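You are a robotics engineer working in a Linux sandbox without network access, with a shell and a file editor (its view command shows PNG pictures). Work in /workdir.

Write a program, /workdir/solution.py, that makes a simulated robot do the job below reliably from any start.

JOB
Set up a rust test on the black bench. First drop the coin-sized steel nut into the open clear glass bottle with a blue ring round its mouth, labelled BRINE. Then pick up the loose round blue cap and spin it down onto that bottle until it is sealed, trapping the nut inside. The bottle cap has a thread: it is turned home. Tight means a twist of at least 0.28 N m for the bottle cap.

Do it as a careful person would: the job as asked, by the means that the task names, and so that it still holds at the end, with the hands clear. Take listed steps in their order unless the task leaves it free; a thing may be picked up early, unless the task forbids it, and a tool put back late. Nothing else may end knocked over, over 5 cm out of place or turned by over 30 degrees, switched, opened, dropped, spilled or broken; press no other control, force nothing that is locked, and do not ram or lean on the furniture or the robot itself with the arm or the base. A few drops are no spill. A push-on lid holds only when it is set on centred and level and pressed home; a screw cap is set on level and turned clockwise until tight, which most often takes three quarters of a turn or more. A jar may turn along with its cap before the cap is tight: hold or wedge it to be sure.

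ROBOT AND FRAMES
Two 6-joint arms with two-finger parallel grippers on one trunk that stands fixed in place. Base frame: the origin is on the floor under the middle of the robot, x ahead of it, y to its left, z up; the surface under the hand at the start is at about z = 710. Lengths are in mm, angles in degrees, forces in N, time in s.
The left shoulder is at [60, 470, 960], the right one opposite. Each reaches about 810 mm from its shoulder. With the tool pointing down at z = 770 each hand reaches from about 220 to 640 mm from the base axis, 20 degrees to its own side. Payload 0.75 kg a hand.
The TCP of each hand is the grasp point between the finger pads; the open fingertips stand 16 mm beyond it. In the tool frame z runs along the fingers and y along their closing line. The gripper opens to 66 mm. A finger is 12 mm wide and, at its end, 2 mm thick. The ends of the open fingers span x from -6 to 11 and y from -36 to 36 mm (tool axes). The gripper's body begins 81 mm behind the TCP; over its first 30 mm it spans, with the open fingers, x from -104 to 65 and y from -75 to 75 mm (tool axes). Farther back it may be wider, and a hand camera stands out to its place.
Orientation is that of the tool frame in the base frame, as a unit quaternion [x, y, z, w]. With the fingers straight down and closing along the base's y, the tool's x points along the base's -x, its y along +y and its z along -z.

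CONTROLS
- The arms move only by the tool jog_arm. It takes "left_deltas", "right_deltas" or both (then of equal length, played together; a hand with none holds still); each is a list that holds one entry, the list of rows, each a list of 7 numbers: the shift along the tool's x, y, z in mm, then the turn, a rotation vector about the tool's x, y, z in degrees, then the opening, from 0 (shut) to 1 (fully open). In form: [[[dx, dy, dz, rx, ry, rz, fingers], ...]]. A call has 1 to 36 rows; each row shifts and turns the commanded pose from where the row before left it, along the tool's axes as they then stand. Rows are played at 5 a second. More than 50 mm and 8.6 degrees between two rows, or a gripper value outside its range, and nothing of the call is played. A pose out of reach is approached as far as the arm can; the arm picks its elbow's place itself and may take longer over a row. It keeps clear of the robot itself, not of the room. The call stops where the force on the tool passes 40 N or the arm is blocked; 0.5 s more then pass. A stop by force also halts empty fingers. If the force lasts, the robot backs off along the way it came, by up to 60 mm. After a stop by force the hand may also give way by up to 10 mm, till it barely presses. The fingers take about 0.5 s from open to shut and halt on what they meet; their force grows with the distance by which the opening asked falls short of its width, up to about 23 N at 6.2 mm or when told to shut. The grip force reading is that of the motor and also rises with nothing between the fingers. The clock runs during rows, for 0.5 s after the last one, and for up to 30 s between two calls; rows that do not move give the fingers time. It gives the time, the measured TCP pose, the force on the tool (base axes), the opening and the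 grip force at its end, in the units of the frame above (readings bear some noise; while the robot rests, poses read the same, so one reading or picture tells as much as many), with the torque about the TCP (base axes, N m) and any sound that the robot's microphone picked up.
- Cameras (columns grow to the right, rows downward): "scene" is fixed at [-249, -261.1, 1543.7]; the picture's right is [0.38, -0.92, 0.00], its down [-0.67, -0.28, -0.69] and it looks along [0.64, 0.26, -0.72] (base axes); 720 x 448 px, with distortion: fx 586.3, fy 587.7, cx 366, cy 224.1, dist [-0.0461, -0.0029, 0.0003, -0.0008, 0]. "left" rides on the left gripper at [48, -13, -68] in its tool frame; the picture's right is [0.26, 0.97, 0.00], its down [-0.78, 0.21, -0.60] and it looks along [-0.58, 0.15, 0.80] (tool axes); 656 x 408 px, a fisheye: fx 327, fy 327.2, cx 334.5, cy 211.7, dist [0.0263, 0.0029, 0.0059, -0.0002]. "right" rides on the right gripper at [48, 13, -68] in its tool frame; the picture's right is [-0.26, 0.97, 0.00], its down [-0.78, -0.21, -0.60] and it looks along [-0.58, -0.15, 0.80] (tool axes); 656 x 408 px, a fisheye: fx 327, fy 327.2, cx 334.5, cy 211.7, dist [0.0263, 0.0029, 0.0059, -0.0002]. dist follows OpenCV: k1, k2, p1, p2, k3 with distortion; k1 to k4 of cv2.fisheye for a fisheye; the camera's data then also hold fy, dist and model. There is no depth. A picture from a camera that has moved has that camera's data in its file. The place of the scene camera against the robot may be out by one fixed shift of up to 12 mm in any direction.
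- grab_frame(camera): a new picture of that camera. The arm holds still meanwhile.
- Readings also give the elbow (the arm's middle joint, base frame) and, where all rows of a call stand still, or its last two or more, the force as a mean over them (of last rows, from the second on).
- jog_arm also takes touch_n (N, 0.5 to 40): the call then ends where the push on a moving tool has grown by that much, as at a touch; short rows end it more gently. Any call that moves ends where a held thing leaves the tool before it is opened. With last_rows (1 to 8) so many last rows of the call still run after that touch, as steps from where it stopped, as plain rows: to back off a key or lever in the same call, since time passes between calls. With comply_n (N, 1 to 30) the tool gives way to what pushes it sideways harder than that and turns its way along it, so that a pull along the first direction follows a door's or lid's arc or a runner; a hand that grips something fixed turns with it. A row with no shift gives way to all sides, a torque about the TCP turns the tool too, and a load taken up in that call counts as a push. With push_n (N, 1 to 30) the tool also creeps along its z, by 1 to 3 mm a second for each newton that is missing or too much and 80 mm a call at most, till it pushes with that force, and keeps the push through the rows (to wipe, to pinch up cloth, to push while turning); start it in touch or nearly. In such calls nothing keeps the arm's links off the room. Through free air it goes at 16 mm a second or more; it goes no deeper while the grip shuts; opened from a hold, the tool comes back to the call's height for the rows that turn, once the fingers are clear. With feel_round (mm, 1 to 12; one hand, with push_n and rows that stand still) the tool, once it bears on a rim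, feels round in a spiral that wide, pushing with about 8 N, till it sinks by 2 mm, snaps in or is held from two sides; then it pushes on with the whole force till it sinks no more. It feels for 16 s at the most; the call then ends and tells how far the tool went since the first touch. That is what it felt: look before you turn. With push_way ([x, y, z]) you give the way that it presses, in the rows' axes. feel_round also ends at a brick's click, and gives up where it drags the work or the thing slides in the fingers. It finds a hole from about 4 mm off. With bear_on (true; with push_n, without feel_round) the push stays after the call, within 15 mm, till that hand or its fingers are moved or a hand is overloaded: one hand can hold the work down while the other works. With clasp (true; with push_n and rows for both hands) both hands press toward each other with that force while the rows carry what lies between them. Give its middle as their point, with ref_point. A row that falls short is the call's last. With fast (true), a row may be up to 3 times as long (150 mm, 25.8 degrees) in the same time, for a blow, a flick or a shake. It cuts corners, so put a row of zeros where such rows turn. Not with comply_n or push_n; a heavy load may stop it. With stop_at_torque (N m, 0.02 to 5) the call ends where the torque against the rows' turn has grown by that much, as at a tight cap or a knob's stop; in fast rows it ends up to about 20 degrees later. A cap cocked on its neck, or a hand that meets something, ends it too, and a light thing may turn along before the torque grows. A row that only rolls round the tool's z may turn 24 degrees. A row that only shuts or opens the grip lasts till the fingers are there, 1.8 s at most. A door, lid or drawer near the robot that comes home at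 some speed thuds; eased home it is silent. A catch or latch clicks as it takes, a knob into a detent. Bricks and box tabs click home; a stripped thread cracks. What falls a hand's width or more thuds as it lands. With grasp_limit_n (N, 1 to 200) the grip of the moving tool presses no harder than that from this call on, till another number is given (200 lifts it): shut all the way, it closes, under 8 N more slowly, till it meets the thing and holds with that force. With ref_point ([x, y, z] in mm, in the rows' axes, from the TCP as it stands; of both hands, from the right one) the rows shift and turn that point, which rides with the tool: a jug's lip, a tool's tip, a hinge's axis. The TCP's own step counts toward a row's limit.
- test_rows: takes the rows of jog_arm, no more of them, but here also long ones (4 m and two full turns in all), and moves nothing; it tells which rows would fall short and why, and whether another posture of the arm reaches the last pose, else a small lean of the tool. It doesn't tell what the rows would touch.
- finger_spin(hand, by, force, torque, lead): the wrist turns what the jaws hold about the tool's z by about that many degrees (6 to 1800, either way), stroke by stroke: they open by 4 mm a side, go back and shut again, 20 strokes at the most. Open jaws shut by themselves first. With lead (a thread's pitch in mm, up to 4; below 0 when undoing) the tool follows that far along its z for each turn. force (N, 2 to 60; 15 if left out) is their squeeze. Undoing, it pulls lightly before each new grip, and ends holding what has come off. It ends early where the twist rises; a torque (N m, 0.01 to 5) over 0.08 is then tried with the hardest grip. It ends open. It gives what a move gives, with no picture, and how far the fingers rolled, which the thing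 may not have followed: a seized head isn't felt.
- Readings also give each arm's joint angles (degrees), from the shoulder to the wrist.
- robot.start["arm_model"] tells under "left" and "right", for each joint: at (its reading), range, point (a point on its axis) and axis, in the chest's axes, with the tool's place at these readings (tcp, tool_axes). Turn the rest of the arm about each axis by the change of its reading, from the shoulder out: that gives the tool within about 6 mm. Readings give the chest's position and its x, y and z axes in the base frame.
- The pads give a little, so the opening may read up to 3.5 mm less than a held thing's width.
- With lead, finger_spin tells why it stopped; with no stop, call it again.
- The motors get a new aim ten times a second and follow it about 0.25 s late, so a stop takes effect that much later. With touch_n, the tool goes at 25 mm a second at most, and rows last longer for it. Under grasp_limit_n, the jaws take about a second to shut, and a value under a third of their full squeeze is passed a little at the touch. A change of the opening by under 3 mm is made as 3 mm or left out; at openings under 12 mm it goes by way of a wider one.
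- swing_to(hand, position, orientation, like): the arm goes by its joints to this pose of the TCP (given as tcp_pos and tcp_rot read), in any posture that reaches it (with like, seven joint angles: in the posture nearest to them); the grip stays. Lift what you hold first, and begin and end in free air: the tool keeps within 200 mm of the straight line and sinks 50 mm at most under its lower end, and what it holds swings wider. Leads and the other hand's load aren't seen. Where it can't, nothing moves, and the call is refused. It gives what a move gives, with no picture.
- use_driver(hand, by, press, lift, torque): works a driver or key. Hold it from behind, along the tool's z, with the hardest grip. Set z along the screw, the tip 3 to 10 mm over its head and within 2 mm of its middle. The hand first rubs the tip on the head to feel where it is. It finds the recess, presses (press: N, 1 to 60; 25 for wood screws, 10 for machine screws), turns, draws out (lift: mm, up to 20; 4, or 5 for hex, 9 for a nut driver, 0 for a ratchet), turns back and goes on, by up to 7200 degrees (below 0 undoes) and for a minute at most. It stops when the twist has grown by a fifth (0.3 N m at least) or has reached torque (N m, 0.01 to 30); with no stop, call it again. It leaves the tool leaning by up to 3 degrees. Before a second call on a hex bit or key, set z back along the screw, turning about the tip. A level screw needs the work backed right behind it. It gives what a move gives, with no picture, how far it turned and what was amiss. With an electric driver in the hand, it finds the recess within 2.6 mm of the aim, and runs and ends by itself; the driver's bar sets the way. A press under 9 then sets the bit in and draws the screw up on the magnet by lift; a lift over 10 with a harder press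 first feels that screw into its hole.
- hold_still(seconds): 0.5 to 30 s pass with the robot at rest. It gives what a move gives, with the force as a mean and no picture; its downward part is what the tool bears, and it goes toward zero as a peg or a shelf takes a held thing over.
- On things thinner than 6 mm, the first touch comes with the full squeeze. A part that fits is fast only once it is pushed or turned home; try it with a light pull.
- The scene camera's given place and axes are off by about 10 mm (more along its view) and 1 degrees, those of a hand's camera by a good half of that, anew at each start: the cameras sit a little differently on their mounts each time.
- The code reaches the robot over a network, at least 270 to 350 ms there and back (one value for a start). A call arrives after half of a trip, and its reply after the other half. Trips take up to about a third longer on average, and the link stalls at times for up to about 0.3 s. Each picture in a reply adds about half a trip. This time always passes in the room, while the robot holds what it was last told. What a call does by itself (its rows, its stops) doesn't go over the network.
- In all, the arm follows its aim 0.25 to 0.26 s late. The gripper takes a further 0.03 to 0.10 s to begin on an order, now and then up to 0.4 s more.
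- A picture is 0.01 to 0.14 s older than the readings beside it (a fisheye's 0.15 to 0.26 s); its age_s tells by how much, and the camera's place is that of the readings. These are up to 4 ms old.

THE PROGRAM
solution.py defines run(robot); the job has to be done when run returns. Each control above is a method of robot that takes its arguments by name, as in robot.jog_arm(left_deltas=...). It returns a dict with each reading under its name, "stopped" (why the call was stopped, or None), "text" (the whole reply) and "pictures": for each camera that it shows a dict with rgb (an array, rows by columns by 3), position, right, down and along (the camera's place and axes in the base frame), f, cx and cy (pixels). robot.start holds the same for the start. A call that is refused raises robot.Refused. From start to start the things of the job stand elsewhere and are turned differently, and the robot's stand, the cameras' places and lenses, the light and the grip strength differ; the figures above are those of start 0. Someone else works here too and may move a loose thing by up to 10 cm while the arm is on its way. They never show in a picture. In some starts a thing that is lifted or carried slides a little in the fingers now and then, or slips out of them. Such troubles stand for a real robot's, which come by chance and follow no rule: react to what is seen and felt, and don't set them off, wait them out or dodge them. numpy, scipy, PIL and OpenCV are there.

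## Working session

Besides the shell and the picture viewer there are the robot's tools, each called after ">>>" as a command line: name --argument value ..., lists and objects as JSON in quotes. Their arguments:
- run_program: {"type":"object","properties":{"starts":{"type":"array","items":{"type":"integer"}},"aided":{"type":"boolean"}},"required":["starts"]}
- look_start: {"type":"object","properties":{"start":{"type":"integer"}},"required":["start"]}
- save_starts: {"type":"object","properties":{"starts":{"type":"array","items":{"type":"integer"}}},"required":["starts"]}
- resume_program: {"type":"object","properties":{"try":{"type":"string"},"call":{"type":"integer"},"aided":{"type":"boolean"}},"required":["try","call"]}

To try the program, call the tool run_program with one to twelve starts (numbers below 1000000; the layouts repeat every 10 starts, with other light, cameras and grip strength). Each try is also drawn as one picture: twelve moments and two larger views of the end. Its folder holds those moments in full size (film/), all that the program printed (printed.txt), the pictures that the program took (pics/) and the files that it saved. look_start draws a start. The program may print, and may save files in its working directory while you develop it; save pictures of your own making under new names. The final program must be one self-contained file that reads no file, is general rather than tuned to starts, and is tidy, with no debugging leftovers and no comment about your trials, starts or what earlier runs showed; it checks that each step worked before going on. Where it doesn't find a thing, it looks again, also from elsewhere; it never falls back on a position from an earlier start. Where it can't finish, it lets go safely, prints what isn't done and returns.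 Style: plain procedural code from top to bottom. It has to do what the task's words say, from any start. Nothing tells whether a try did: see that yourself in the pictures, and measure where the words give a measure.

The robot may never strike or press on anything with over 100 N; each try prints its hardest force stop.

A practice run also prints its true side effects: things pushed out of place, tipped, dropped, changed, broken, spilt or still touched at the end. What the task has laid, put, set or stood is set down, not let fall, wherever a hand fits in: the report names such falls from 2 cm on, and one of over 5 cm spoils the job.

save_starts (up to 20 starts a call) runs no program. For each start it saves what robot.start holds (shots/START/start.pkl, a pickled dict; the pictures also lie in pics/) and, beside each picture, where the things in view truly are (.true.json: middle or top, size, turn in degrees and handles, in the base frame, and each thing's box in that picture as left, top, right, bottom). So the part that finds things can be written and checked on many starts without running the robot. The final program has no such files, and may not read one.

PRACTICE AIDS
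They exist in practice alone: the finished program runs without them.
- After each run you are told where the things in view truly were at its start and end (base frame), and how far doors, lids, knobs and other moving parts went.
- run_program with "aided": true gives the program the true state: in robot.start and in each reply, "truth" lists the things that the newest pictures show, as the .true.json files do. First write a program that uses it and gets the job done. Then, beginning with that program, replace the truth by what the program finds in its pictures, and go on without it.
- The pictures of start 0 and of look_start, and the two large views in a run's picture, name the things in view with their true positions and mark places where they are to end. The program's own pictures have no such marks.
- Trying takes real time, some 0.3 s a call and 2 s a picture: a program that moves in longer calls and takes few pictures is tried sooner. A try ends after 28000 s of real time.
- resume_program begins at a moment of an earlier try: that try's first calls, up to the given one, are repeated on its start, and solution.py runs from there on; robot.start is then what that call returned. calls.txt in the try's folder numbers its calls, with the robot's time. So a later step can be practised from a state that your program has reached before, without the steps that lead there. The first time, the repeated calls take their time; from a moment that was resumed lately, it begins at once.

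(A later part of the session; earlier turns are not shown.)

```bash
cd /workdir; cat dev/p3_act.py | head -c 29000
```

```text
# ---------------------------------------------------------------- getting about

FINDERS = {"nut": find_nuts, "cap": find_caps, "bottle": find_rings, "capped bottle": find_seated_caps}


def other(job, arm):
    return job[HANDS[arm["hand"] == "left"]]


def is_level(arm):
    return true_tool(arm)[2, 2] > -0.3


def rise(job, arm):
    """Lift the hand straight up, clear of the glassware."""
    now = true_tool(arm)
    if now[2, 3] < CLEAR_Z - 8:
        move(job, arm, shifted(now, UP * min(30, CLEAR_Z - now[2, 3])), within=5, speed=50)
        move(job, arm, shifted(now, UP * (CLEAR_Z - now[2, 3])))


def park(job, arm):
    """Take the hand up and away to its own side; a level hand first backs off the bottle."""
    if is_level(arm):
        now = true_tool(arm)
        away = np.linalg.norm(now[:2, 3] - job["bottle"][:2])
        back = shifted(now, -now[:3, 2] * max(0.0, STANDOFF - away))
        move(job, arm, back, within=5, speed=40)
        move(job, arm, shifted(back, UP * (SWING_Z - back[2, 3])))
        swing(job, arm, joints_for(arm, parking(arm), np.array([35.0, -12, 112, 0, 80, 35])))
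    rise(job, arm)
    move(job, arm, parking(arm), within=25)


def go_over(job, arm, pose):
    """Bring the hand over pose at a clear height, with the other hand out of the way."""
    park(job, other(job, arm))
    rise(job, arm)
    move(job, arm, shifted(pose, UP * max(0.0, CLEAR_Z - pose[2, 3])), within=6)


def search(job, arm, name):
    """Look for a thing from the outlooks, first from those that face its last known place; None if it isn't seen."""
    last = job.get(name.split()[-1], np.array([350.0, 0.0, BENCH]))

    def aside(looker, pose):
        middle = on_level(pose @ true_mount(looker), unit(np.array([0, -0.3, 1])), last[2])
        return np.linalg.norm(middle[:2] - last[:2])

    lookers = (arm, other(job, arm))
    ranked = [sorted(outlooks(looker), key=lambda pose: aside(looker, pose)) for looker in lookers]
    for share in (slice(0, 3), slice(3, None)):
        for looker, poses in zip(lookers, ranked):
            for pose in poses[share]:
                go_over(job, looker, pose)
                found = agreed(job, [look(job, looker)], FINDERS[name], 1)
                if found is not None:
                    return found
    return None


def find_again(job, arm, name):
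    found = search(job, arm, name)
    if found is None:
        raise Unfinished("the %s is nowhere to be seen" % name)
    job[name.split()[-1]] = found


def stays(job, name, seen, reach):
    """Note where a thing was just seen. Tells whether that is within reach of where it was thought to be."""
    if seen is None:
        return False
    shift, job[name] = np.linalg.norm(seen[:2] - job[name][:2]), seen
    return shift < reach


# ---------------------------------------------------------------- choosing how to hold the hand

def box_points(x, y, z):
    return np.array(np.meshgrid(np.linspace(*x, 9), np.linspace(*y, 9), z)).reshape(3, -1).T


BODY_POINTS = np.r_[box_points((-104, 65), (-30, 30), (-81, -111, -140)), box_points((-40, 40), (-75, 75), (-81, -111)),
                    box_points((-40, 40), (-40, 40), (-170, -200, -240)), box_points((40, 65), (-25, 25), (-58,))]
WIDTHS = {"nut": NUT_WIDTH, "cap": 2 * CAP_RADIUS}
OPENINGS = {"nut": 34.0, "cap": 58.0}
STANDOFF, SWING_Z = 65.0, 950.0
HEADINGS = np.arange(180, -180, -10)
LEANS = (0, -8, -14, -20, -26, -32)


def hand_points(pose, opening):
    """Points that fill the hand at pose, its fingers open by so much."""
    fingers = [box_points((-wide, wide), (-opening / 2 - thick, opening / 2 + thick), (z,))
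               for z, wide, thick in ((TIP, 6, 3), (-25, 16, 17), (-55, 22, 36))]
    return carry(pose, np.concatenate([BODY_POINTS, *fingers]))


def heading(rotation):
    return np.degrees(np.arctan2(-rotation[0, 1], rotation[1, 1]))


def bearing(arm, point):
    x, y = point[:2] - arm["points"][1][:2]
    return np.degrees(np.arctan2(y, x))


def gap_to_bottle(job, points):
    radius = np.interp(points[:, 2], [MOUTH_Z - 50, RING_Z], [BOTTLE_RADIUS, RING_RADIUS])
    aside = np.linalg.norm(points[:, :2] - job["bottle"][:2], axis=1) - radius
    return np.where(points[:, 2] > MOUTH_Z, np.hypot(np.maximum(aside, 0), points[:, 2] - MOUTH_Z), aside).min()


def crowding(job, pose, opening, gap=np.inf):
    """The cost of having little room at pose, where gap parts the hand from what the caller minds.

    Clear glass hides its height, so the other things on the bench are all taken to be as tall as the bottle.
    """
    body, hand = carry(pose, BODY_POINTS), hand_points(pose, opening)
    gap = min(gap, np.maximum(body[:, 0] - STAND_X, body[:, 2] - STAND_Z).min(), body[:, 2].min() - BENCH - 5)
    if gap < 4:
        return np.inf
    clutter = np.r_[25, job["clutter"].query(hand[hand[:, 2] < MOUTH_Z + 15, :2], distance_upper_bound=25)[0]]
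    touching = np.count_nonzero(clutter < 7)
    return 2 * max(0, 25 - gap) + 1.5 * (25 - clutter.min()) + 150 * (touching > 0) + touching


def awkwardness(job, arm, pose, opening, gap=np.inf):
    """The cost of working at pose and coming down to it from above; infinite where that can't be done."""
    reach = max(stretch(arm, pose), stretch(arm, shifted(pose, UP * max(10.0, CLEAR_Z - pose[2, 3]))))
    roll = (heading(pose[:3, :3]) - bearing(arm, carry(pose, [0, 0, -WRIST])) + 180) % 360 - 180
    if reach > LONGEST_STRETCH or abs(roll) > 155:
        return np.inf
    lean = np.degrees(np.arccos(np.clip(-pose[2, 2], -1, 1)))
    return 0.6 * lean + 0.03 * abs(roll) + max(0, reach - EASY_STRETCH) + crowding(job, pose, opening, gap)


def pinch_pose(top, height, yaw, pitch, gap=1.5):
    """The pose that has a thing between the fingertips, which end gap over its underside."""
    rotation = pointing_down(yaw, pitch)
    tips = np.r_[top[:2], top[2] - height + gap + 6 * abs(np.sin(np.radians(pitch)))]
    tips[:2] += rotation[:2, 2] / rotation[2, 2] * (tips[2] - top[2] + height / 2)
    return frame(tips - TIP * rotation[:, 2], rotation)


def bench_pinch(name, spot, yaw, pitch):
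    height = NUT_HEIGHT if name == "nut" else CAP_HEIGHT
    return pinch_pose(np.r_[spot[:2], BENCH + height], height, yaw, pitch)


def best_pinch(job, arm, name, spot, pitch):
    """The least awkward heading for a hand to pinch a thing that lies at spot, and its cost."""
    yaws = spot[3] + 60 * np.arange(6) if name == "nut" else HEADINGS
    poses = [bench_pinch(name, spot, yaw, pitch) for yaw in yaws]
    return min((awkwardness(job, arm, pose, OPENINGS[name], gap_to_bottle(job, hand_points(pose, OPENINGS[name]))), yaw)
               for pose, yaw in zip(poses, yaws))


def drop_pose(job, yaw, pitch):
    """The pose that has the nut just over the middle of the bottle's mouth."""
    return pinch_pose(np.r_[job["bottle"][:2], MOUTH_Z + 3 + NUT_HEIGHT], NUT_HEIGHT, yaw, pitch)


def best_drop(job, arm):
    """The least awkward way for a hand to hold the nut over the bottle: its cost, heading and pitch."""
    ahead = bearing(arm, job["bottle"])
    return min((awkwardness(job, arm, drop_pose(job, ahead + aside, pitch), NUT_WIDTH), ahead + aside, pitch)
               for aside in (-30, 0, 30) for pitch in LEANS + (-40,))


def cap_pose(job, yaw, pitch):
    """The pose that has the cap between the fingers while it sits on the bottle."""
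    return pinch_pose(np.r_[job["bottle"][:2], SEATED_Z], CAP_HEIGHT, yaw, pitch, 2.5)


def best_stroke(job, arm, pitch, length, holder=None):
    """The least awkward clockwise stroke of so many degrees on the cap: its cost and its first heading."""
    poses = [cap_pose(job, yaw, pitch) for yaw in HEADINGS]
    gaps = [np.inf] * len(poses)
    if holder is not None:
        in_the_way = cKDTree(carry(holder, BODY_POINTS))
        gaps = [in_the_way.query(hand_points(pose, OPENINGS["cap"]))[0].min() + 10 for pose in poses]
    costs = [awkwardness(job, arm, pose, OPENINGS["cap"], gap) for pose, gap in zip(poses, gaps)] * 2
    return min((max(costs[i:i + length // 10 + 1]), yaw) for i, yaw in enumerate(HEADINGS))


def level_joints(arm, pose):
    ahead = -arm["side"] * bearing(arm, carry(pose, [0, 0, -WRIST]))
    return joints_for(arm, pose, np.array([ahead, 35, 125, 0, -70, 0]))


def hold_pose(job, yaw, back=4.0):
    """The pose that has the bottle's shoulder between the fingers of a level hand, or that is so far back from it."""
    rotation = pointing_down(yaw, -90)
    return frame(np.r_[job["bottle"][:2], HOLD_Z] - back * rotation[:, 2], rotation)


def best_hold(job, arm):
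    """The least awkward heading from which a hand can hold the bottle, and its cost."""
    plans = []
    for aside in range(-70, 71, 10):
        yaw = bearing(arm, job["bottle"]) + aside
        poses = [hold_pose(job, yaw), hold_pose(job, yaw, STANDOFF)]
        cost = 0.2 * abs(aside) + max(crowding(job, pose, FULL_WIDTH) for pose in poses)
        for pose in poses + [shifted(poses[1], UP * (SWING_Z - HOLD_Z))]:
            q = level_joints(arm, pose)
            within = np.all((q > arm["range"][:, 0] + 6) & (q < arm["range"][:, 1] - 6))
            if not within or q[4] > -20 or stretch(arm, pose) > EASY_STRETCH:
                cost = np.inf
        plans.append((cost, yaw))
    return min(plans)


# ---------------------------------------------------------------- picking up and putting down

def holds(job, arm, name):
    return WIDTHS[name] - 5 < job["reading"][arm["hand"] + "_gripper_width"] < WIDTHS[name] + 4


def pick_up(job, arm, name, yaw, pitch):
    """Come down on a thing, looking on the way, and pinch it. Tells whether it is in the hand."""
    go_over(job, arm, bench_pinch(name, job[name], yaw, pitch))
    set_grip(job, arm, OPENINGS[name])
    for height in (CLEAR_Z - BENCH - 20, 70, 25, 0):
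        pose = bench_pinch(name, job[name], yaw, pitch)
        if height > 70:
            pass
        elif height:
            place(job, arm, shifted(pose, UP * height), 1.5, 3, 70)
        else:
            place(job, arm, shifted(pose, UP * 9), 1.0, 2)
            place(job, arm, pose, 0.5, 0.8, 20)
        view = look(job, arm)
        ring, seen = nearest(find_rings(job, view), job["bottle"], 150), nearest(FINDERS[name](job, view), job[name], 150)
        if seen is None and height >= 70:
            continue
        if seen is None:
            find_again(job, arm, name)
            return False
        if not stays(job, name, seen, 8 if height else 2.5) or ring is not None and not stays(job, "bottle", ring, 8):
            return False
    set_grip(job, arm, 0)
    if not holds(job, arm, name):
        set_grip(job, arm, OPENINGS[name])
        return False
    arm["load"] = {"name": name, "pitch": pitch, "grasp": true_tool(arm)}
    return True


def put_down(job, arm, spot):
    """Set what the hand holds down on the bench at spot, and let go."""
    name, pitch = arm["load"]["name"], arm["load"]["pitch"]
    cost, yaw = best_pinch(job, arm, name, spot, pitch)
    pose = bench_pinch(name, spot, yaw, pitch)
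    go_over(job, arm, pose)
    place(job, arm, shifted(pose, UP * 15), 2, 2, 70)
    place(job, arm, shifted(pose, UP * 1.5), 2, 1, 15)
    set_grip(job, arm, OPENINGS[name])
    job[name], arm["load"] = np.r_[spot[:2], job[name][2], yaw, job[name][4:]], None
    rise(job, arm)


def delivery_costs(job, arm, name):
    """What it costs a hand to take a thing to the bottle, for each pitch at which it may have picked it up."""
    if name == "nut":
        return dict.fromkeys((0, 12, -12, 24, -24, 36), best_drop(job, arm)[0])
    return {pitch: best_stroke(job, arm, pitch, SETTING_TURN)[0] for pitch in LEANS + (12, 24)}


def hand_over(job, arm, taker):
    """Set what the hand holds down where the other hand can pick it up."""
    name, pitch = arm["load"]["name"], arm["load"]["pitch"]
    spots = [np.array([x, y, BENCH, 0]) for x in range(250, 371, 30) for y in range(-120, 121, 40)]
    put_down(job, arm, min(spots, key=lambda spot: best_pinch(job, arm, name, spot, pitch)[0]
                           + best_pinch(job, taker, name, spot, 0)[0]))


def fetch(job, name):
    """Get a thing into a hand that can take it to the bottle; the other hand brings it nearer if need be."""
    blocked = []
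    for _ in range(12):
        deliveries = {hand: delivery_costs(job, job[hand], name) for hand in HANDS}
        taker = min(HANDS, key=lambda hand: min(deliveries[hand].values()))
        relay = min(deliveries[taker].values()) + 45
        plans = []
        for hand in HANDS:
            for pitch, delivery in deliveries[hand].items():
                cost, yaw = best_pinch(job, job[hand], name, job[name], pitch)
                cost += min(delivery, relay) + 300 * blocked.count((hand, pitch))
                plans.append((cost, hand, yaw, pitch, delivery <= relay))
        cost, hand, yaw, pitch, direct = min(plans)
        say('plan',name,min(plans))
        if cost == np.inf:
            raise Unfinished("no hand can get at the %s and take it to the bottle" % name)
        try:
            held = pick_up(job, job[hand], name, yaw, pitch)
        except Blocked:
            say('BLOCKED')
            blocked.append((hand, pitch))
            continue
        if held and direct:
            return job[hand]
        if held:
            hand_over(job, job[hand], job[taker])
    raise Unfinished("the %s could not be picked up" % name)


# ---------------------------------------------------------------- the nut

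def release_nut(job, arm):
    """Take the held nut over the bottle's mouth, looking on the way, and let it go. Tells whether that was done."""
    for _ in range(6):
        cost, yaw, pitch = best_drop(job, arm)
        if cost == np.inf:
            put_down(job, arm, job["nut"])
            return False
        go_over(job, arm, drop_pose(job, yaw, pitch))
        for height in (None, 12, 0):
            if height is not None:
                place(job, arm, shifted(drop_pose(job, yaw, pitch), UP * height), 1.0, 1.2, 30)
            seen = nearest(find_rings(job, look(job, arm)), job["bottle"], 150)
            if not holds(job, arm, "nut"):
                return False
            if seen is None:
                find_again(job, arm, "bottle")
            if not stays(job, "bottle", seen, 2.5 if height == 0 else 8):
                break
        else:
            set_grip(job, arm, NUT_WIDTH + 10)
            return True
    raise Unfinished("the nut could not be brought over the bottle's mouth")


def nut_in_bottle(job, arm):
    """Look down into the bottle from a few sides, till the nut is seen on its bottom."""
    _, yaw, pitch = best_drop(job, arm)
    for aside, back, up in ((0, 0, 30), (40, 20, 50), (-40, 20, 50), (0, 40, 70)):
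        pose = drop_pose(job, yaw + aside, pitch)
        pose = shifted(pose, UP * up - back * unit(np.r_[job["bottle"][:2] - arm["points"][1][:2], 0]))
        if awkwardness(job, arm, pose, FULL_WIDTH) < np.inf:
            go_over(job, arm, pose)
            view = look(job, arm)
            stays(job, "bottle", nearest(find_rings(job, view), job["bottle"], 150), 0)
            if sunken_nut(job, view):
                return True
    return False


def drop_nut(job):
    for _ in range(6):
        arm = fetch(job, "nut")
        released = release_nut(job, arm)
        arm["load"] = None
        rise(job, arm)
        set_grip(job, arm, FULL_WIDTH)
        if released and nut_in_bottle(job, arm):
            return
        found = search(job, arm, "nut")
        if found is None:
            if released or nut_in_bottle(job, arm):
                return
            raise Unfinished("the nut slipped from the fingers and is nowhere to be seen")
        job["nut"] = found
    raise Unfinished("the nut did not get into the bottle")


# ---------------------------------------------------------------- the cap

SETTING_TURN = 60


def turn_cap(job, arm, degrees, **options):
    """Turn the gripped cap clockwise about its own axis. Gives the degrees that the hand has turned."""
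    before, down = true_tool(arm), arm["cap_axis"]
    middle, rotation = arm["cap_middle"], turn(down * degrees)
    if "push_n" in options:
        options["push_way"] = down.tolist()
    goal = joints_for(arm, before @ frame(middle - rotation @ middle, rotation))
    drive(job, arm, goal, int(np.ceil(abs(degrees) / 3.5)), **options)
    return turn_of(before[:3, :3].T @ true_tool(arm)[:3, :3]) @ down


def note_cap(arm, cap):
    """Note how the cap, whose top has the pose cap, sits in the hand."""
    held = np.linalg.inv(true_tool(arm)) @ cap
    arm["cap_axis"], arm["cap_middle"] = -held[:3, 2], carry(held, -UP * CAP_HEIGHT / 2)


def cap_top(arm):
    return carry(true_tool(arm), arm["cap_middle"] - arm["cap_axis"] * CAP_HEIGHT / 2)


def setting_pose(job, grasp, cap, yaw, height):
    """The pose that has the held cap level, with its rim so high over the bottle's mouth."""
    goal = frame([*job["bottle"][:2], MOUTH_Z + CAP_HEIGHT + height], turn([0, 0, yaw - heading(grasp[:3, :3])]))
    return goal @ np.linalg.inv(frame(cap[:3], turn([*cap[3:5], 0]))) @ grasp


def bring_cap(job, arm):
    """Take the held cap to just over the bottle's mouth, looking at both on the way. Tells whether it is there."""
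    grasp, pitch = arm["load"]["grasp"], arm["load"]["pitch"]
    cap = first = fit_held_cap(job, look(job, arm), grasp, job["cap"], [3, 3, 0.03, 0.02, 0.02, 0.3, 1.5])
    for _ in range(6):
        cost, yaw = best_stroke(job, arm, pitch, SETTING_TURN)
        if cap is None or cost == np.inf or np.hypot(*cap[3:5]) > 12 or abs(cap[2] - first[2]) > 6:
            put_down(job, arm, job["cap"])
            return False
        go_over(job, arm, setting_pose(job, grasp, cap, yaw, 0))
        for height in (None, 12, 3, 3):
            if height is not None:
                place(job, arm, setting_pose(job, grasp, cap, yaw, height), 0.35 if height < 5 else 1.0, 1.2, 25)
            view = look(job, arm)
            if not holds(job, arm, "cap"):
                return False
            last, cap = cap, fit_held_cap(job, view, grasp, cap, [1, 1, 1, 1.5, 1.5, 0.01, 0.01])
            if cap is None:
                break
            seen = nearest(find_rings(job, view), job["bottle"], 150)
            seen = find_ring_behind(job, view, grasp, cap) if seen is None else seen
            say('  bring',height,cap,seen)
            if seen is None:
                find_again(job, arm, "bottle")
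            if not stays(job, "bottle", seen, 6) or np.hypot(*cap[3:5]) > 12:
                break
            if height == 3 and np.hypot(*miss_of(arm, setting_pose(job, grasp, cap, yaw, 3))[:2]) < 0.9:
                note_cap(arm, true_tool(arm) @ np.linalg.inv(grasp) @ frame(cap[:3], turn([*cap[3:5], 0])))
                return True
    raise Unfinished("the cap could not be brought over the bottle's mouth")


def seat_cap(job, arm):
    """Press the cap lightly on the neck and start it on the thread. Gives the degrees turned, or None."""
    still = {arm["hand"] + "_deltas": [[[0, 0, 0, 0, 0, 0, 0]] * 10], "push_way": arm["cap_axis"].tolist()}
    call(job, "jog_arm", push_n=4, **still)
    say('  pushed',cap_top(arm))
    for twist in (20, -20, 20, -20):
        if cap_top(arm)[2] < SEATED_Z + 3:
            break
        turn_cap(job, arm, twist, push_n=5)
        say('  wiggled',cap_top(arm))
    if cap_top(arm)[2] > SEATED_Z + 3:
        r=call(job, "jog_arm", push_n=5, feel_round=3, **still)
        say('  felt',cap_top(arm),r['text'][-300:])
    if cap_top(arm)[2] > SEATED_Z + 3:
        return None
    return sum(turn_cap(job, arm, 20, push_n=4) for _ in range(2))


def open_and_rise(job, arm):
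    arm["load"] = None
    set_grip(job, arm, OPENINGS["cap"])
    rise(job, arm)
    set_grip(job, arm, FULL_WIDTH)


def see_capped_bottle(job, arm, reach):
    """Look at the cap on the bottle. Tells whether it is within reach of where it was thought to be."""
    return stays(job, "bottle", nearest(find_seated_caps(job, look(job, arm)), job["bottle"], 150), reach)


def set_cap_on(job):
    """Put the cap on the bottle and start it on the thread. Gives the degrees turned."""
    for _ in range(6):
        arm = fetch(job, "cap")
        turned = None
        for _ in range(3):
            if not bring_cap(job, arm):
                break
            mark(job,'over')
            turned = seat_cap(job, arm)
            say('  seated',turned,cap_top(arm))
            if turned is not None:
                break
        if turned is None and holds(job, arm, "cap"):
            put_down(job, arm, job["cap"])
        open_and_rise(job, arm)
        if turned is not None and see_capped_bottle(job, arm, 150):
            return turned
        find_again(job, arm, "cap")
    raise Unfinished("the cap did not get on the bottle's neck")


def plan_turning(job):
    """Share out the work on the capped bottle: who turns, how, and from where the other holds."""
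    plans = []
    for hand in HANDS:
        hold_cost, hold_yaw = best_hold(job, other(job, job[hand]))
        for pitch in LEANS:
            length = 80 if pitch else 240
            cost, yaw = best_stroke(job, job[hand], pitch, length, hold_pose(job, hold_yaw))
            plans.append((cost + hold_cost / 3 + 15 * bool(pitch), hand, yaw, pitch, length, hold_yaw))
    if min(plans)[0] == np.inf:
        raise Unfinished("the hands cannot both get at the bottle")
    say('turn plan',min(plans))
    return min(plans)[1:]


def hold_bottle(job, holder, hold_yaw, turner, yaw, pitch):
    """Take the bottle's shoulder between the fingers of a level hand, while the other hand watches from above."""
    park(job, turner)
    park(job, holder)
    set_grip(job, holder, FULL_WIDTH)
    swing(job, holder, level_joints(holder, shifted(hold_pose(job, hold_yaw, STANDOFF), UP * (SWING_Z - HOLD_Z))))
    move(job, holder, hold_pose(job, hold_yaw, STANDOFF), within=5, speed=60)
    move(job, turner, shifted(cap_pose(job, yaw, pitch), UP * (CLEAR_Z - SEATED_Z)), within=5)
    for back in (35, 18, 4):
        if not see_capped_bottle(job, turner, 8 if back == 35 else 3):
            return False
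        place(job, holder, hold_pose(job, hold_yaw, back), 1.0, 1.2, 25)
    width = set_grip(job, holder, 0)
    say('  hold width',width)
    return 46 < width < 64 and see_capped_bottle(job, turner, 6)


def twist_on(job, arm, readings):
    """The twist that the hand exerts on the cap, in N m, as a mean of some readings."""
    hand, twists = arm["hand"], []
    for count in range(readings):
        reading = call(job, "hold_still", seconds=0.5) if count else job["reading"]
        twists.append(-np.dot(reading[hand + "_moment"], read_pose(reading, hand)[:3, 2]))
    return np.mean(twists)


def stroke(job, arm, yaw, pitch, length):
    """Grip the cap and turn it till it is tight or the stroke is used up. Gives the degrees and the highest twist."""
    set_grip(job, arm, OPENINGS["cap"])
    move(job, arm, shifted(cap_pose(job, yaw, pitch), UP * 25), within=4, speed=50)
    place(job, arm, cap_pose(job, yaw, pitch), 0.6, 1.0, 25)
    set_grip(job, arm, 0)
    if not holds(job, arm, "cap"):
        raise Unfinished("the cap on the bottle could not be gripped")
    arm["cap_axis"] = -pointing_down(0, pitch)[2]
    arm["cap_middle"] = carry(np.linalg.inv(cap_pose(job, yaw, pitch)), [*job["bottle"][:2], SEATED_Z - CAP_HEIGHT / 2])
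    turned, twist, highest = 0.0, 0.0, 0.0
    for _ in range(40):
        step = min(length - turned, 20 if twist < 0.2 else max(3.0, (AIMED_TWIST + 0.04 - twist) / 0.04))
        turned += turn_cap(job, arm, step, stop_at_torque=0.3)
        stopped=job['reading']['stopped']
        twist = twist_on(job, arm, 1)
        twist = twist_on(job, arm, 4) if twist > 0.17 else twist
        highest = max(highest, twist)
        say('  turned %.0f twist %.2f'%(turned,twist),cap_top(arm),stopped,job['reading'][arm['hand']+'_force'])
        if twist > AIMED_TWIST or turned > length - 2:
            break
    set_grip(job, arm, OPENINGS["cap"])
    now = true_tool(arm)
    move(job, arm, shifted(now, UP * 25), within=5, speed=40)
    return turned, highest


def screw_cap_down(job, turned):
    """Hold the bottle with one hand and turn the cap with the other till it is tight."""
    for _ in range(5):
        hand, yaw, pitch, length, hold_yaw = plan_turning(job)
        turner, holder = job[hand], other(job, job[hand])
        if hold_bottle(job, holder, hold_yaw, turner, yaw, pitch):
            break
        park(job, turner)
        set_grip(job, holder, FULL_WIDTH)
        park(job, holder)
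        find_again(job, turner, "capped bottle")
    else:
        raise Unfinished("the bottle could not be held")
    mark(job,'held')
    while turned < 1100:
        degrees, twist = stroke(job, turner, yaw, pitch, length)
        turned += max(degrees, 10)
        say('stroke',turned,twist)
        if twist > AIMED_TWIST:
            return twist
        move(job, turner, shifted(cap_pose(job, yaw, pitch), UP * 35), within=5)
        if not see_capped_bottle(job, turner, 15):
            raise Unfinished("the cap is no longer on the bottle")
    raise Unfinished("the cap did not get tight")


# ---------------------------------------------------------------- the job

def find_things(job):
    for name in ("bottle", "nut", "cap"):
        found = agreed(job, job["views"], FINDERS[name], 3)
        if found is None:
            find_again(job, job["left"], name)
        else:
            job[name] = found
    map_clutter(job)


def let_go(job):
    """Set down what is still held, free the bottle and take both hands away."""
    for arm in sorted((job[hand] for hand in HANDS), key=is_level):
        if arm["load"] is not None and holds(job, arm, arm["load"]["name"]):
            put_down(job, arm, job[arm["load"]["name"]])
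        set_grip(job, arm, FULL_WIDTH)
        park(job, arm)
```

```bash
cd /workdir; cat dev/head.py; echo ------; cat dev/devtools.py; echo ------; cat solution.py; echo -----; cat dev/lg.py; echo ----; cat dev/mont.py; ls runs/016_start4 runs/016_start4/pics | head -100
```

```text
import sys; sys.path.insert(0,'/workdir/dev')
from devtools import *
for _f in ('p1_base','p2_see','p3_act'): exec(compile(open(f'/workdir/dev/{_f}.py').read(),_f,'exec'))
def resume(robot,path):
    job=pickle.load(open('/workdir/runs/'+path,'rb')); job['robot']=robot
    call(job,'hold_still',seconds=0.5)
    return job
def begin(robot):
    job={"robot":robot,"reading":robot.start,"views":[],"links":[]}
    for h in HANDS: job[h]=describe_arm(robot.start,h)
    measure_arms(job); find_things(job)
    for h in HANDS: say(h,job[h]['errors'])
    for n in ('nut','cap','bottle'): say(n,job[n])
    mark(job,'cal')
    return job
def truths(job,tag):
    T=job['robot'].truth()
    f=lambda t: t and (t['centre'],t['yaw'],t['tilt'],t['foot_top_z'])
    say('TRUTH',tag,'t=%.0f'%job['reading']['time_s'],*[(n,f(T.get(n))) for n in ('nut','bottle cap','lab bottle')])
def rest(job,stage=0):
    import traceback
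    try:
        if stage<1: drop_nut(job); truths(job,'nut'); mark(job,'nut')
        turned=40
        if stage<2: turned=set_cap_on(job); truths(job,'on'); mark(job,'on')
        say('TWIST',screw_cap_down(job,turned)); truths(job,'tight')
    except (Unfinished,job['robot'].Refused) as e:
        say('FAIL',repr(e),traceback.format_exc()); print('FAIL',repr(e))
    let_go(job); job['robot'].grab_frame(camera='scene'); truths(job,'end'); dump(job,'job_end.pkl')
------
import pickle, os, time, numpy as np
np.set_printoptions(suppress=True,linewidth=200,precision=2)
class Logged:
    def __init__(s,robot):
        s.r=robot; s.start=robot.start; s.Refused=robot.Refused; s.log=[('start',{},robot.start)]
    def __getattr__(s,n):
        f=getattr(s.r,n)
        def g(**k):
            o=f(**k); s.log.append((n,k,o)); return o
        return g
    def save(s): pickle.dump(s.log,open('log.pkl','wb'))
    def truth(s):
        T={}
        for n,k,o in s.log:
            for t in o.get('truth',[]) or []: T[t['name']]=t
        return T
def say(*a):
    with open('notes.txt','a') as f: print(*a,file=f)
def dump(job,name='job.pkl'):
    pickle.dump({k:v for k,v in job.items() if k!='robot'},open(name,'wb'))
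def mark(job,name):
    n=len(job['robot'].log)-1
    say('MARK',name,'call',n); dump(job,f'job_{name}.pkl')
------
exec(open('/workdir/dev/head.py').read())
def run(robot):
    robot=Logged(robot)
    try:
        rest(begin(robot))
    finally: robot.save()
-----
import pickle,sys,numpy as np
L=pickle.load(open(sys.argv[1]+'/log.pkl','rb'))
a,b=int(sys.argv[2]),int(sys.argv[3])
for i,(n,k,o) in list(enumerate(L))[a:b]:
    if n=='grab_frame':
        print(i,'pic',k['camera'],[(t['name'],t['centre'],t['tilt']) for t in o.get('truth',[]) if t['name'] in('nut','bottle cap','lab bottle')]); continue
    h='left' if 'left_deltas' in k or k.get('hand')=='left' else 'right' if 'right_deltas' in k or k.get('hand')=='right' else h if 'h' in dir() else 'left'
    rows=k.get(h+'_deltas',[[]])[0]
    print(i,n[:4],h[0],len(rows),{a:b for a,b in k.items() if a in('push_n','feel_round')} or '',o['time_s'],o[h+'_tcp_pos'],'F',o[h+'_force'],'w',o[h+'_gripper_width'],'q',np.round(o[h+'_joint angles']).astype(int)[[0,1,3,4,5,6]].tolist(),o['stopped'] or '')
----
import sys
from PIL import Image, ImageDraw
def mont(files,out,cols=2,scale=1.0,crop=None,gamma=1.0):
    ims=[Image.open(f).convert('RGB') for f in files]
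    if crop: ims=[i.crop(crop) for i in ims]
    if gamma!=1: ims=[i.point(lambda v:255*(v/255)**gamma) for i in ims]
    ims=[i.resize((int(i.width*scale),int(i.height*scale)),Image.LANCZOS) for i in ims]
    w=max(i.width for i in ims);h=max(i.height for i in ims)
    W=Image.new('RGB',(w*cols,h*((len(ims)+cols-1)//cols)))
    for k,(i,f) in enumerate(zip(ims,files)):
        ImageDraw.Draw(i).text((3,3),f.replace('runs/','').replace('/pics','')[-34:],fill=(255,255,0))
        W.paste(i,((k%cols)*w,(k//cols)*h))
    W.save(out)
if __name__=='__main__':
    mont(sys.argv[3:],'/workdir/pics/m0.png',int(sys.argv[1]),float(sys.argv[2]))
runs/016_start4:
calls.txt
film
film.png
job_cal.pkl
job_end.pkl
log.pkl
notes.txt
pics
printed.txt
solution.py

runs/016_start4/pics:
000_left.json
000_left.png
000_right.json
000_right.png
000_scene.json
000_scene.png
006_left.json
006_left.png
010_left.json
010_left.png
014_left.json
014_left.png
018_left.json
018_left.png
022_left.json
022_left.png
026_left.json
026_left.png
030_left.json
030_left.png
033_left.json
033_left.png
038_left.json
038_left.png
041_left.json
041_left.png
046_left.json
046_left.png
050_left.json
050_left.png
057_right.json
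057_right.png
061_right.json
061_right.png
065_right.json
065_right.png
075_right.json
075_right.png
079_right.json
079_right.png
083_right.json
083_right.png
086_right.json
086_right.png
090_right.json
090_right.png
095_right.json
095_right.png
098_right.json
098_right.png
103_right.json
103_right.png
107_right.json
107_right.png
114_right.json
114_right.png
120_right.json
120_right.png
123_right.json
123_right.png
135_right.json
135_right.png
149_right.json
149_right.png
162_right.json
162_right.png
168_right.json
168_right.png
172_right.json
172_right.png
176_right.json
176_right.png
181_right.json
181_right.png
184_right.json
184_right.png
189_right.json
189_right.png
195_right.json
195_right.png
199_right.json
199_right.png
204_right.json
204_right.png
209_right.json
209_right.png
212_right.json
```

```bash
cd /workdir; cat runs/016_start4/notes.txt | cut -c1-250 | head -80; cat runs/016_start4/printed.txt | cut -c1-250 | tail -30
```

```text
left [ 0.34  0.12  0.32 -3.96  0.81  0.71  2.48 -3.14  0.66  0.17 -0.19 -3.66  3.81 12.34 -0.1  -0.09 -0.05]
right [ 1.77  0.36  0.06 -2.79 -4.91  1.92 -2.48  3.14 -2.39 -0.34 -0.53 -2.53  0.24  7.83  0.06 -0.84  0.05]
nut [433.95 -67.56 718.    15.17]
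cap [304.16 123.96 726.    -0.    -0.    20.8   12.58]
bottle [297.32   2.08 834.75   0.    -0.    20.72   1.5 ]
MARK cal call 84
plan nut (np.float64(15.879141298446008), 'right', np.float64(195.1699233119161), 12, np.True_)
  sunken 0.3957753
  sunken 0.45304146
  sunken 0.36152273
  sunken 0.4428692
FAIL Unfinished('the nut slipped from the fingers and is nowhere to be seen') Traceback (most recent call last):
  File "<string>", line 23, in rest
  File "p3_act", line 364, in drop_nut
<run_path>.Unfinished: the nut slipped from the fingers and is nowhere to be seen

TRUTH end t=725 ('nut', ([193.0, -299.0, 32.0], -118.0, 154, [24.0, 40.0])) ('bottle cap', ([300.0, 120.0, 718.0], -90.0, 0, [710.0, 726.0])) ('lab bottle', ([291.0, -2.0, 780.0], 120.0, 0, [710.0, 850.0]))
FAIL Unfinished('the nut slipped from the fingers and is nowhere to be seen')
```

```bash
cd /workdir; python3 dev/lg.py runs/016_start4 84 175 | cut -c1-220; python3 dev/mont.py 2 1 runs/016_start4/pics/{107,114,120,123}_right.png
```

```text
84 jog_ r 25  170.6 [300.1, -301.0, 1014.1] F [13.0, 9.9, 3.9] w 65.9 q [34, -12, 112, 1, 79, 34] 
85 jog_ r 32  194.5 [427.7, -91.6, 899.9] F [-14.6, -17.4, -1.5] w 65.9 q [47, 35, 70, -4, 71, -85] 
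86 jog_ r 16  198.6 [428.9, -88.0, 899.8] F [-11.1, -10.9, -0.9] w 65.9 q [47, 35, 69, -4, 70, -146] 
87 jog_ r 4  200.5 [429.1, -87.9, 899.7] F [-7.6, -5.9, 0.8] w 34.0 q [47, 35, 69, -4, 70, -146] 
88 hold r 0  202.0 [429.2, -87.9, 899.7] F [-6.3, -5.5, 0.0] w 34.0 q [47, 35, 69, -4, 70, -146] 
89 pic right [('nut', [427.0, -74.0, 714.0], 0), ('lab bottle', [291.0, -2.0, 780.0], 0), ('bottle cap', [300.0, 120.0, 718.0], 0)]
90 jog_ r 14  206.6 [428.4, -90.3, 801.0] F [2.6, 3.1, 5.8] w 34.0 q [47, 43, 76, -5, 57, -144] 
91 hold r 0  208.0 [428.1, -90.8, 800.1] F [1.5, 1.2, 5.8] w 34.0 q [47, 43, 76, -5, 57, -144] 
92 hold r 0  209.5 [427.9, -91.0, 799.6] F [0.9, 0.5, 5.7] w 34.0 q [47, 43, 76, -5, 57, -144] 
93 hold r 0  210.9 [427.8, -91.2, 799.5] F [-0.7, -0.9, 4.6] w 34.0 q [47, 43, 76, -5, 57, -144] 
94 pic right [('nut', [427.0, -74.0, 714.0], 0), ('lab bottle', [291.0, -2.0, 780.0], 0), ('bottle cap', [300.0, 120.0, 718.0], 0)]
95 jog_ r 8  214.3 [429.1, -90.4, 754.1] F [-5.1, -5.9, 5.5] w 34.0 q [48, 48, 76, -6, 51, -142] 
96 hold r 0  215.8 [429.2, -90.4, 753.9] F [-5.4, -4.3, 5.4] w 34.0 q [48, 48, 76, -6, 51, -142] 
97 pic right [('nut', [427.0, -74.0, 714.0], 0), ('lab bottle', [291.0, -2.0, 780.0], 0), ('bottle cap', [300.0, 120.0, 718.0], 0)]
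98 jog_ r 8  219.1 [428.9, -90.4, 741.2] F [-10.3, -11.2, 6.5] w 34.0 q [48, 49, 76, -6, 50, -142] 
99 jog_ r 3  220.6 [430.8, -89.6, 740.4] F [-4.7, -6.0, 5.0] w 34.0 q [48, 49, 76, -6, 50, -142] 
100 jog_ r 7  222.8 [430.8, -88.7, 730.7] F [-5.1, -5.7, 5.4] w 34.0 q [48, 50, 76, -6, 49, -141] 
101 jog_ r 3  224.2 [430.5, -88.6, 730.4] F [-3.8, -3.6, 3.6] w 34.0 q [48, 50, 76, -6, 49, -142] 
102 jog_ r 3  225.7 [430.3, -89.3, 730.3] F [2.8, 2.9, 1.3] w 34.0 q [48, 50, 76, -6, 49, -142] 
103 hold r 0  227.2 [430.1, -89.6, 729.9] F [-0.4, -0.6, 2.0] w 34.0 q [48, 50, 76, -6, 49, -142] 
104 hold r 0  228.7 [429.7, -89.5, 729.4] F [-0.9, -0.5, 2.2] w 34.0 q [48, 50, 76, -6, 49, -142] 
105 hold r 0  230.1 [429.3, -90.0, 729.2] F [-3.8, -5.6, 3.0] w 34.0 q [48, 51, 76, -6, 49, -142] 
106 hold r 0  231.5 [429.2, -90.5, 729.1] F [-5.9, -6.0, 3.3] w 34.0 q [48, 51, 76, -6, 49, -142] 
107 pic right [('nut', [427.0, -74.0, 714.0], 0), ('lab bottle', [291.0, -2.0, 780.0], 0), ('bottle cap', [300.0, 120.0, 718.0], 0)]
108 jog_ r 4  234.6 [428.4, -91.2, 728.7] F [-2.9, -3.7, 3.9] w 15.3 q [48, 51, 76, -6, 49, -142] 
109 jog_ r 8  237.1 [425.8, -93.8, 745.5] F [13.5, 13.3, -9.9] w 15.3 q [48, 49, 76, -6, 52, -142] 
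110 jog_ r 8  239.5 [427.5, -91.6, 758.4] F [12.8, 12.4, -7.5] w 15.3 q [48, 47, 76, -6, 52, -142] 
111 jog_ r 15  243.4 [425.6, -91.7, 898.7] F [-0.6, 0.0, -9.6] w 15.3 q [47, 35, 70, -4, 71, -146] 
112 jog_ r 27  249.7 [300.3, -18.0, 917.2] F [-1.2, -3.0, 2.2] w 15.3 q [61, 37, 63, 2, 84, -26] 
113 jog_ r 8  252.2 [296.7, -17.4, 906.7] F [0.5, -0.9, 4.1] w 15.3 q [61, 38, 63, 3, 84, -2] 
114 hold r 0  253.6 [296.6, -17.6, 906.2] F [-0.9, -1.0, 2.9] w 15.3 q [61, 38, 63, 3, 84, -2] 
115 hold r 0  255.1 [296.3, -17.8, 905.7] F [-0.9, -2.0, 4.2] w 15.3 q [61, 38, 63, 3, 84, -2] 
116 hold r 0  256.6 [296.2, -17.9, 905.3] F [-1.6, -2.3, 3.0] w 15.3 q [61, 38, 63, 3, 84, -2] 
117 hold r 0  258.0 [296.0, -18.1, 904.8] F [-3.0, -4.0, 3.1] w 15.3 q [61, 38, 63, 3, 84, -2] 
118 hold r 0  259.5 [295.9, -18.2, 904.4] F [-1.2, -3.5, 2.6] w 15.3 q [61, 38, 63, 3, 84, -2] 
119 hold r 0  261.0 [296.0, -18.4, 904.4] F [-2.0, -3.3, 2.2] w 15.3 q [61, 38, 63, 3, 84, -2] 
120 pic right [('nut', [289.0, -4.0, 883.0], 11), ('lab bottle', [291.0, -2.0, 780.0], 0), ('bottle cap', [300.0, 120.0, 718.0], 0)]
121 jog_ r 10  265.0 [306.3, -78.6, 942.8] F [11.9, 19.1, -0.6] w 15.3 q [56, 26, 75, 3, 83, -34] 
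122 jog_ r 7  267.3 [307.0, -81.0, 950.5] F [3.4, 5.4, -7.5] w 15.3 q [56, 25, 75, 4, 84, -34] 
123 hold r 0  268.7 [307.1, -81.0, 950.9] F [2.4, 6.3, -6.1] w 15.3 q [56, 25, 75, 4, 84, -34] 
124 hold r 0  270.3 [307.3, -80.9, 951.6] F [3.5, 6.1, -6.3] w 15.3 q [56, 25, 75, 4, 84, -34] 
125 hold r 0  271.8 [307.4, -80.9, 952.1] F [3.5, 6.0, -5.0] w 15.3 q [56, 25, 75, 4, 84, -34] 
126 hold r 0  273.2 [307.4, -80.9, 952.6] F [5.3, 6.7, -4.6] w 15.3 q [56, 25, 75, 4, 84, -34] 
127 hold r 0  274.6 [307.5, -80.9, 953.1] F [4.6, 7.3, -4.8] w 15.3 q [56, 25, 75, 4, 84, -34] 
128 hold r 0  276.1 [307.4, -80.8, 953.5] F [6.0, 8.6, -4.1] w 15.3 q [56, 25, 75, 4, 84, -34] 
129 hold r 0  277.6 [307.4, -80.8, 953.9] F [5.3, 8.0, -3.8] w 15.3 q [56, 25, 75, 4, 84, -34] 
130 hold r 0  279.0 [307.5, -80.9, 954.1] F [5.6, 7.3, -4.0] w 15.3 q [56, 25, 75, 4, 84, -34] 
131 pic right [('nut', [303.0, -67.0, 932.0], 11), ('lab bottle', [291.0, -2.0, 780.0], 0), ('bottle cap', [300.0, 120.0, 718.0], 0)]
132 jog_ r 22  285.4 [288.5, -69.7, 961.6] F [-2.1, -3.9, 1.5] w 15.3 q [57, 26, 73, 8, 88, 56] 
133 jog_ r 7  287.7 [287.4, -69.9, 954.9] F [0.8, -2.7, 3.8] w 15.3 q [57, 27, 73, 8, 87, 56] 
134 hold r 0  289.2 [287.3, -69.9, 954.5] F [-0.3, -2.1, 3.9] w 15.3 q [57, 27, 73, 8, 87, 56] 
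135 hold r 0  290.7 [287.3, -70.0, 953.9] F [-0.1, -2.5, 3.6] w 15.3 q [57, 27, 73, 8, 87, 56] 
136 hold r 0  292.1 [287.2, -70.0, 953.6] F [-1.3, -2.0, 2.8] w 15.3 q [57, 27, 73, 8, 87, 56] 
137 pic right [('nut', [279.0, -54.0, 928.0], 6), ('lab bottle', [291.0, -2.0, 780.0], 0), ('bottle cap', [300.0, 120.0, 718.0], 0)]
138 jog_ r 17  297.7 [296.8, -18.5, 904.0] F [-11.4, -21.7, -1.4] w 15.3 q [61, 38, 63, 4, 84, -2] 
139 hold r 0  299.2 [296.9, -18.2, 904.2] F [-11.1, -18.9, -1.8] w 15.3 q [61, 38, 63, 4, 84, -2] 
140 pic right [('nut', [290.0, -4.0, 879.0], 11), ('lab bottle', [291.0, -2.0, 780.0], 0), ('bottle cap', [300.0, 120.0, 718.0], 0)]
141 jog_ r 10  303.9 [306.5, -78.5, 943.0] F [12.5, 19.5, -0.5] w 15.1 q [56, 26, 75, 3, 84, -34] 
142 jog_ r 7  306.1 [307.2, -80.2, 950.3] F [7.1, 13.3, -2.7] w 15.1 q [56, 26, 75, 3, 84, -34] 
143 hold r 0  307.5 [307.2, -80.4, 950.6] F [7.9, 12.3, -2.7] w 15.1 q [56, 26, 75, 3, 84, -34] 
144 pic right [('nut', [303.0, -67.0, 926.0], 11), ('lab bottle', [291.0, -2.0, 780.0], 0), ('bottle cap', [300.0, 120.0, 718.0], 0)]
145 jog_ r 23  314.1 [288.6, -70.0, 962.8] F [1.0, -0.7, 3.1] w 15.1 q [57, 26, 73, 8, 87, 56] 
146 jog_ r 7  316.4 [286.7, -69.3, 957.0] F [-4.9, -9.7, -0.1] w 15.1 q [57, 26, 73, 8, 87, 56] 
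147 hold r 0  317.9 [286.7, -69.2, 956.8] F [-5.6, -8.8, 0.2] w 15.1 q [57, 26, 73, 8, 87, 56] 
148 pic right [('nut', [278.0, -53.0, 930.0], 6), ('lab bottle', [291.0, -2.0, 780.0], 0), ('bottle cap', [300.0, 120.0, 718.0], 0)]
149 jog_ r 17  323.8 [297.0, -19.4, 902.2] F [-11.7, -21.6, -3.2] w 15.1 q [61, 38, 63, 3, 84, -2] 
150 hold r 0  325.4 [297.1, -19.0, 902.3] F [-10.2, -19.8, -1.3] w 15.1 q [61, 38, 63, 3, 84, -2] 
151 pic right [('nut', [290.0, -5.0, 876.0], 10), ('lab bottle', [291.0, -2.0, 780.0], 0), ('bottle cap', [300.0, 120.0, 718.0], 0)]
152 jog_ r 10  329.7 [306.3, -78.4, 942.6] F [8.6, 13.8, -2.3] w 15.1 q [56, 27, 75, 4, 84, -34] 
153 jog_ r 7  332.0 [307.4, -80.2, 950.7] F [8.2, 14.2, -2.0] w 15.1 q [56, 25, 75, 3, 84, -34] 
154 hold r 0  333.5 [307.4, -80.4, 951.0] F [7.2, 13.6, -2.6] w 15.1 q [56, 25, 75, 3, 84, -34] 
155 pic right [('nut', [303.0, -67.0, 926.0], 11), ('lab bottle', [291.0, -2.0, 780.0], 0), ('bottle cap', [300.0, 120.0, 718.0], 0)]
156 jog_ r 23  340.1 [287.4, -69.7, 964.4] F [-6.8, -9.5, -1.0] w 15.1 q [57, 26, 73, 8, 88, 56] 
157 jog_ r 7  342.5 [288.5, -68.0, 957.9] F [-0.6, -0.1, 5.4] w 15.1 q [57, 26, 73, 8, 87, 56] 
158 hold r 0  343.9 [288.5, -68.1, 957.5] F [-0.4, -0.6, 4.4] w 15.1 q [57, 26, 73, 8, 87, 56] 
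159 hold r 0  345.4 [288.3, -68.1, 957.0] F [-1.5, -1.9, 4.1] w 15.1 q [57, 26, 73, 8, 87, 56] 
160 hold r 0  346.8 [288.3, -68.2, 956.7] F [-0.9, -1.3, 4.0] w 15.1 q [57, 26, 73, 8, 87, 56] 
161 pic right [('nut', [280.0, -52.0, 930.0], 6), ('lab bottle', [291.0, -2.0, 780.0], 0), ('bottle cap', [300.0, 120.0, 718.0], 0)]
162 jog_ r 17  353.3 [296.6, -20.8, 901.9] F [-9.9, -18.8, -0.6] w 15.1 q [61, 38, 63, 3, 84, -2] 
163 hold r 0  354.7 [296.7, -20.5, 901.9] F [-9.3, -16.9, -0.1] w 15.1 q [61, 38, 63, 3, 84, -2] 
164 pic right [('nut', [290.0, -7.0, 876.0], 10), ('lab bottle', [291.0, -2.0, 780.0], 0), ('bottle cap', [300.0, 120.0, 718.0], 0)]
165 jog_ r 9  358.6 [308.1, -78.8, 941.9] F [11.1, 16.0, -1.7] w 15.1 q [56, 27, 75, 3, 84, -35] 
166 jog_ r 7  360.9 [307.4, -79.9, 952.0] F [13.9, 19.7, 1.2] w 15.1 q [56, 25, 75, 4, 84, -34] 
167 hold r 0  362.4 [307.4, -80.1, 952.4] F [12.5, 17.6, 1.6] w 15.1 q [56, 25, 75, 3, 84, -34] 
168 hold r 0  363.8 [307.2, -80.3, 952.7] F [10.5, 15.6, -0.5] w 15.1 q [56, 25, 75, 3, 84, -34] 
169 pic right [('nut', [303.0, -67.0, 927.0], 11), ('lab bottle', [291.0, -2.0, 780.0], 0), ('bottle cap', [300.0, 120.0, 718.0], 0)]
170 jog_ r 23  370.8 [289.1, -68.8, 962.5] F [1.7, 2.3, 3.7] w 15.1 q [57, 26, 73, 8, 87, 56] 
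171 jog_ r 7  373.1 [286.8, -70.2, 955.9] F [-1.2, -4.1, 1.7] w 15.1 q [57, 26, 73, 8, 87, 56] 
172 hold r 0  374.6 [286.7, -70.3, 955.6] F [-2.2, -4.1, 2.4] w 15.1 q [57, 26, 73, 8, 87, 56] 
173 pic right [('nut', [278.0, -55.0, 929.0], 6), ('lab bottle', [291.0, -2.0, 780.0], 0), ('bottle cap', [300.0, 120.0, 718.0], 0)]
174 jog_ r 17  380.5 [295.9, -19.1, 903.4] F [-8.9, -17.4, -0.5] w 15.1 q [61, 38, 63, 4, 84, -2] 
```

View /workdir/pics/m0.png

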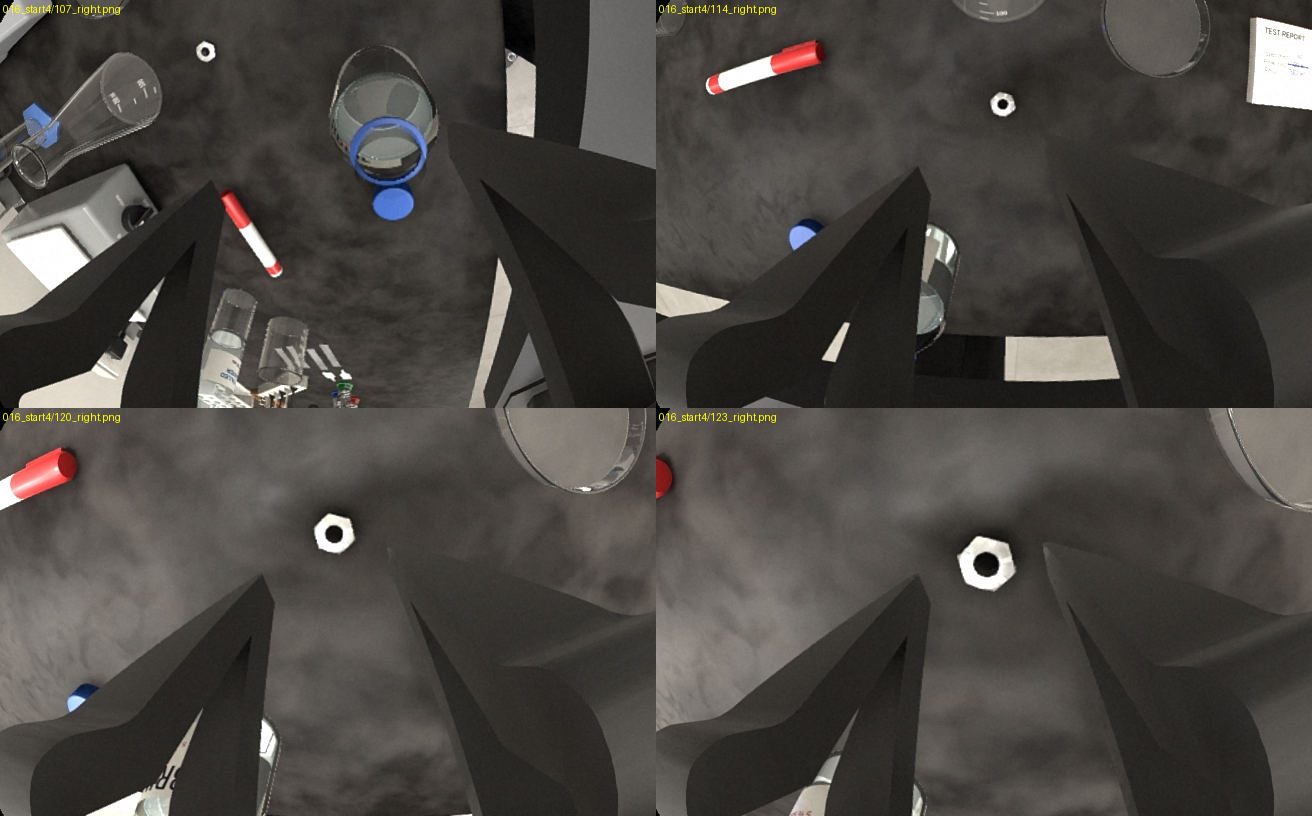

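```bash
cd /workdir; python3 dev/mont.py 2 1 runs/016_start4/pics/{135,149,162,168}_right.png; head -20 runs/016_start4/calls.txt; grep -n "" runs/016_start4/calls.txt | sed -n 80,90p | cut -c1-200
```

```text
1 4.3 s jog_arm
2 9.2 s jog_arm
3 11.7 s jog_arm
4 13.1 s hold_still
5 13.5 s grab_frame
6 19.1 s jog_arm
7 20.6 s hold_still
8 20.9 s grab_frame
9 26.6 s jog_arm
10 28.0 s hold_still
11 28.5 s grab_frame
12 32.9 s jog_arm
13 34.4 s hold_still
14 34.7 s grab_frame
15 39.0 s jog_arm
16 40.4 s hold_still
17 40.8 s grab_frame
18 44.7 s jog_arm
19 46.1 s hold_still
20 46.5 s grab_frame
80:80 158.4 s grab_frame
81:81 162.6 s jog_arm
82:82 164.1 s hold_still
83:83 164.5 s grab_frame
84:84 170.6 s jog_arm
85:85 194.5 s jog_arm
86:86 198.6 s jog_arm
87:87 200.5 s jog_arm
88:88 202.0 s hold_still
89:89 202.3 s grab_frame
90:90 206.6 s jog_arm
```

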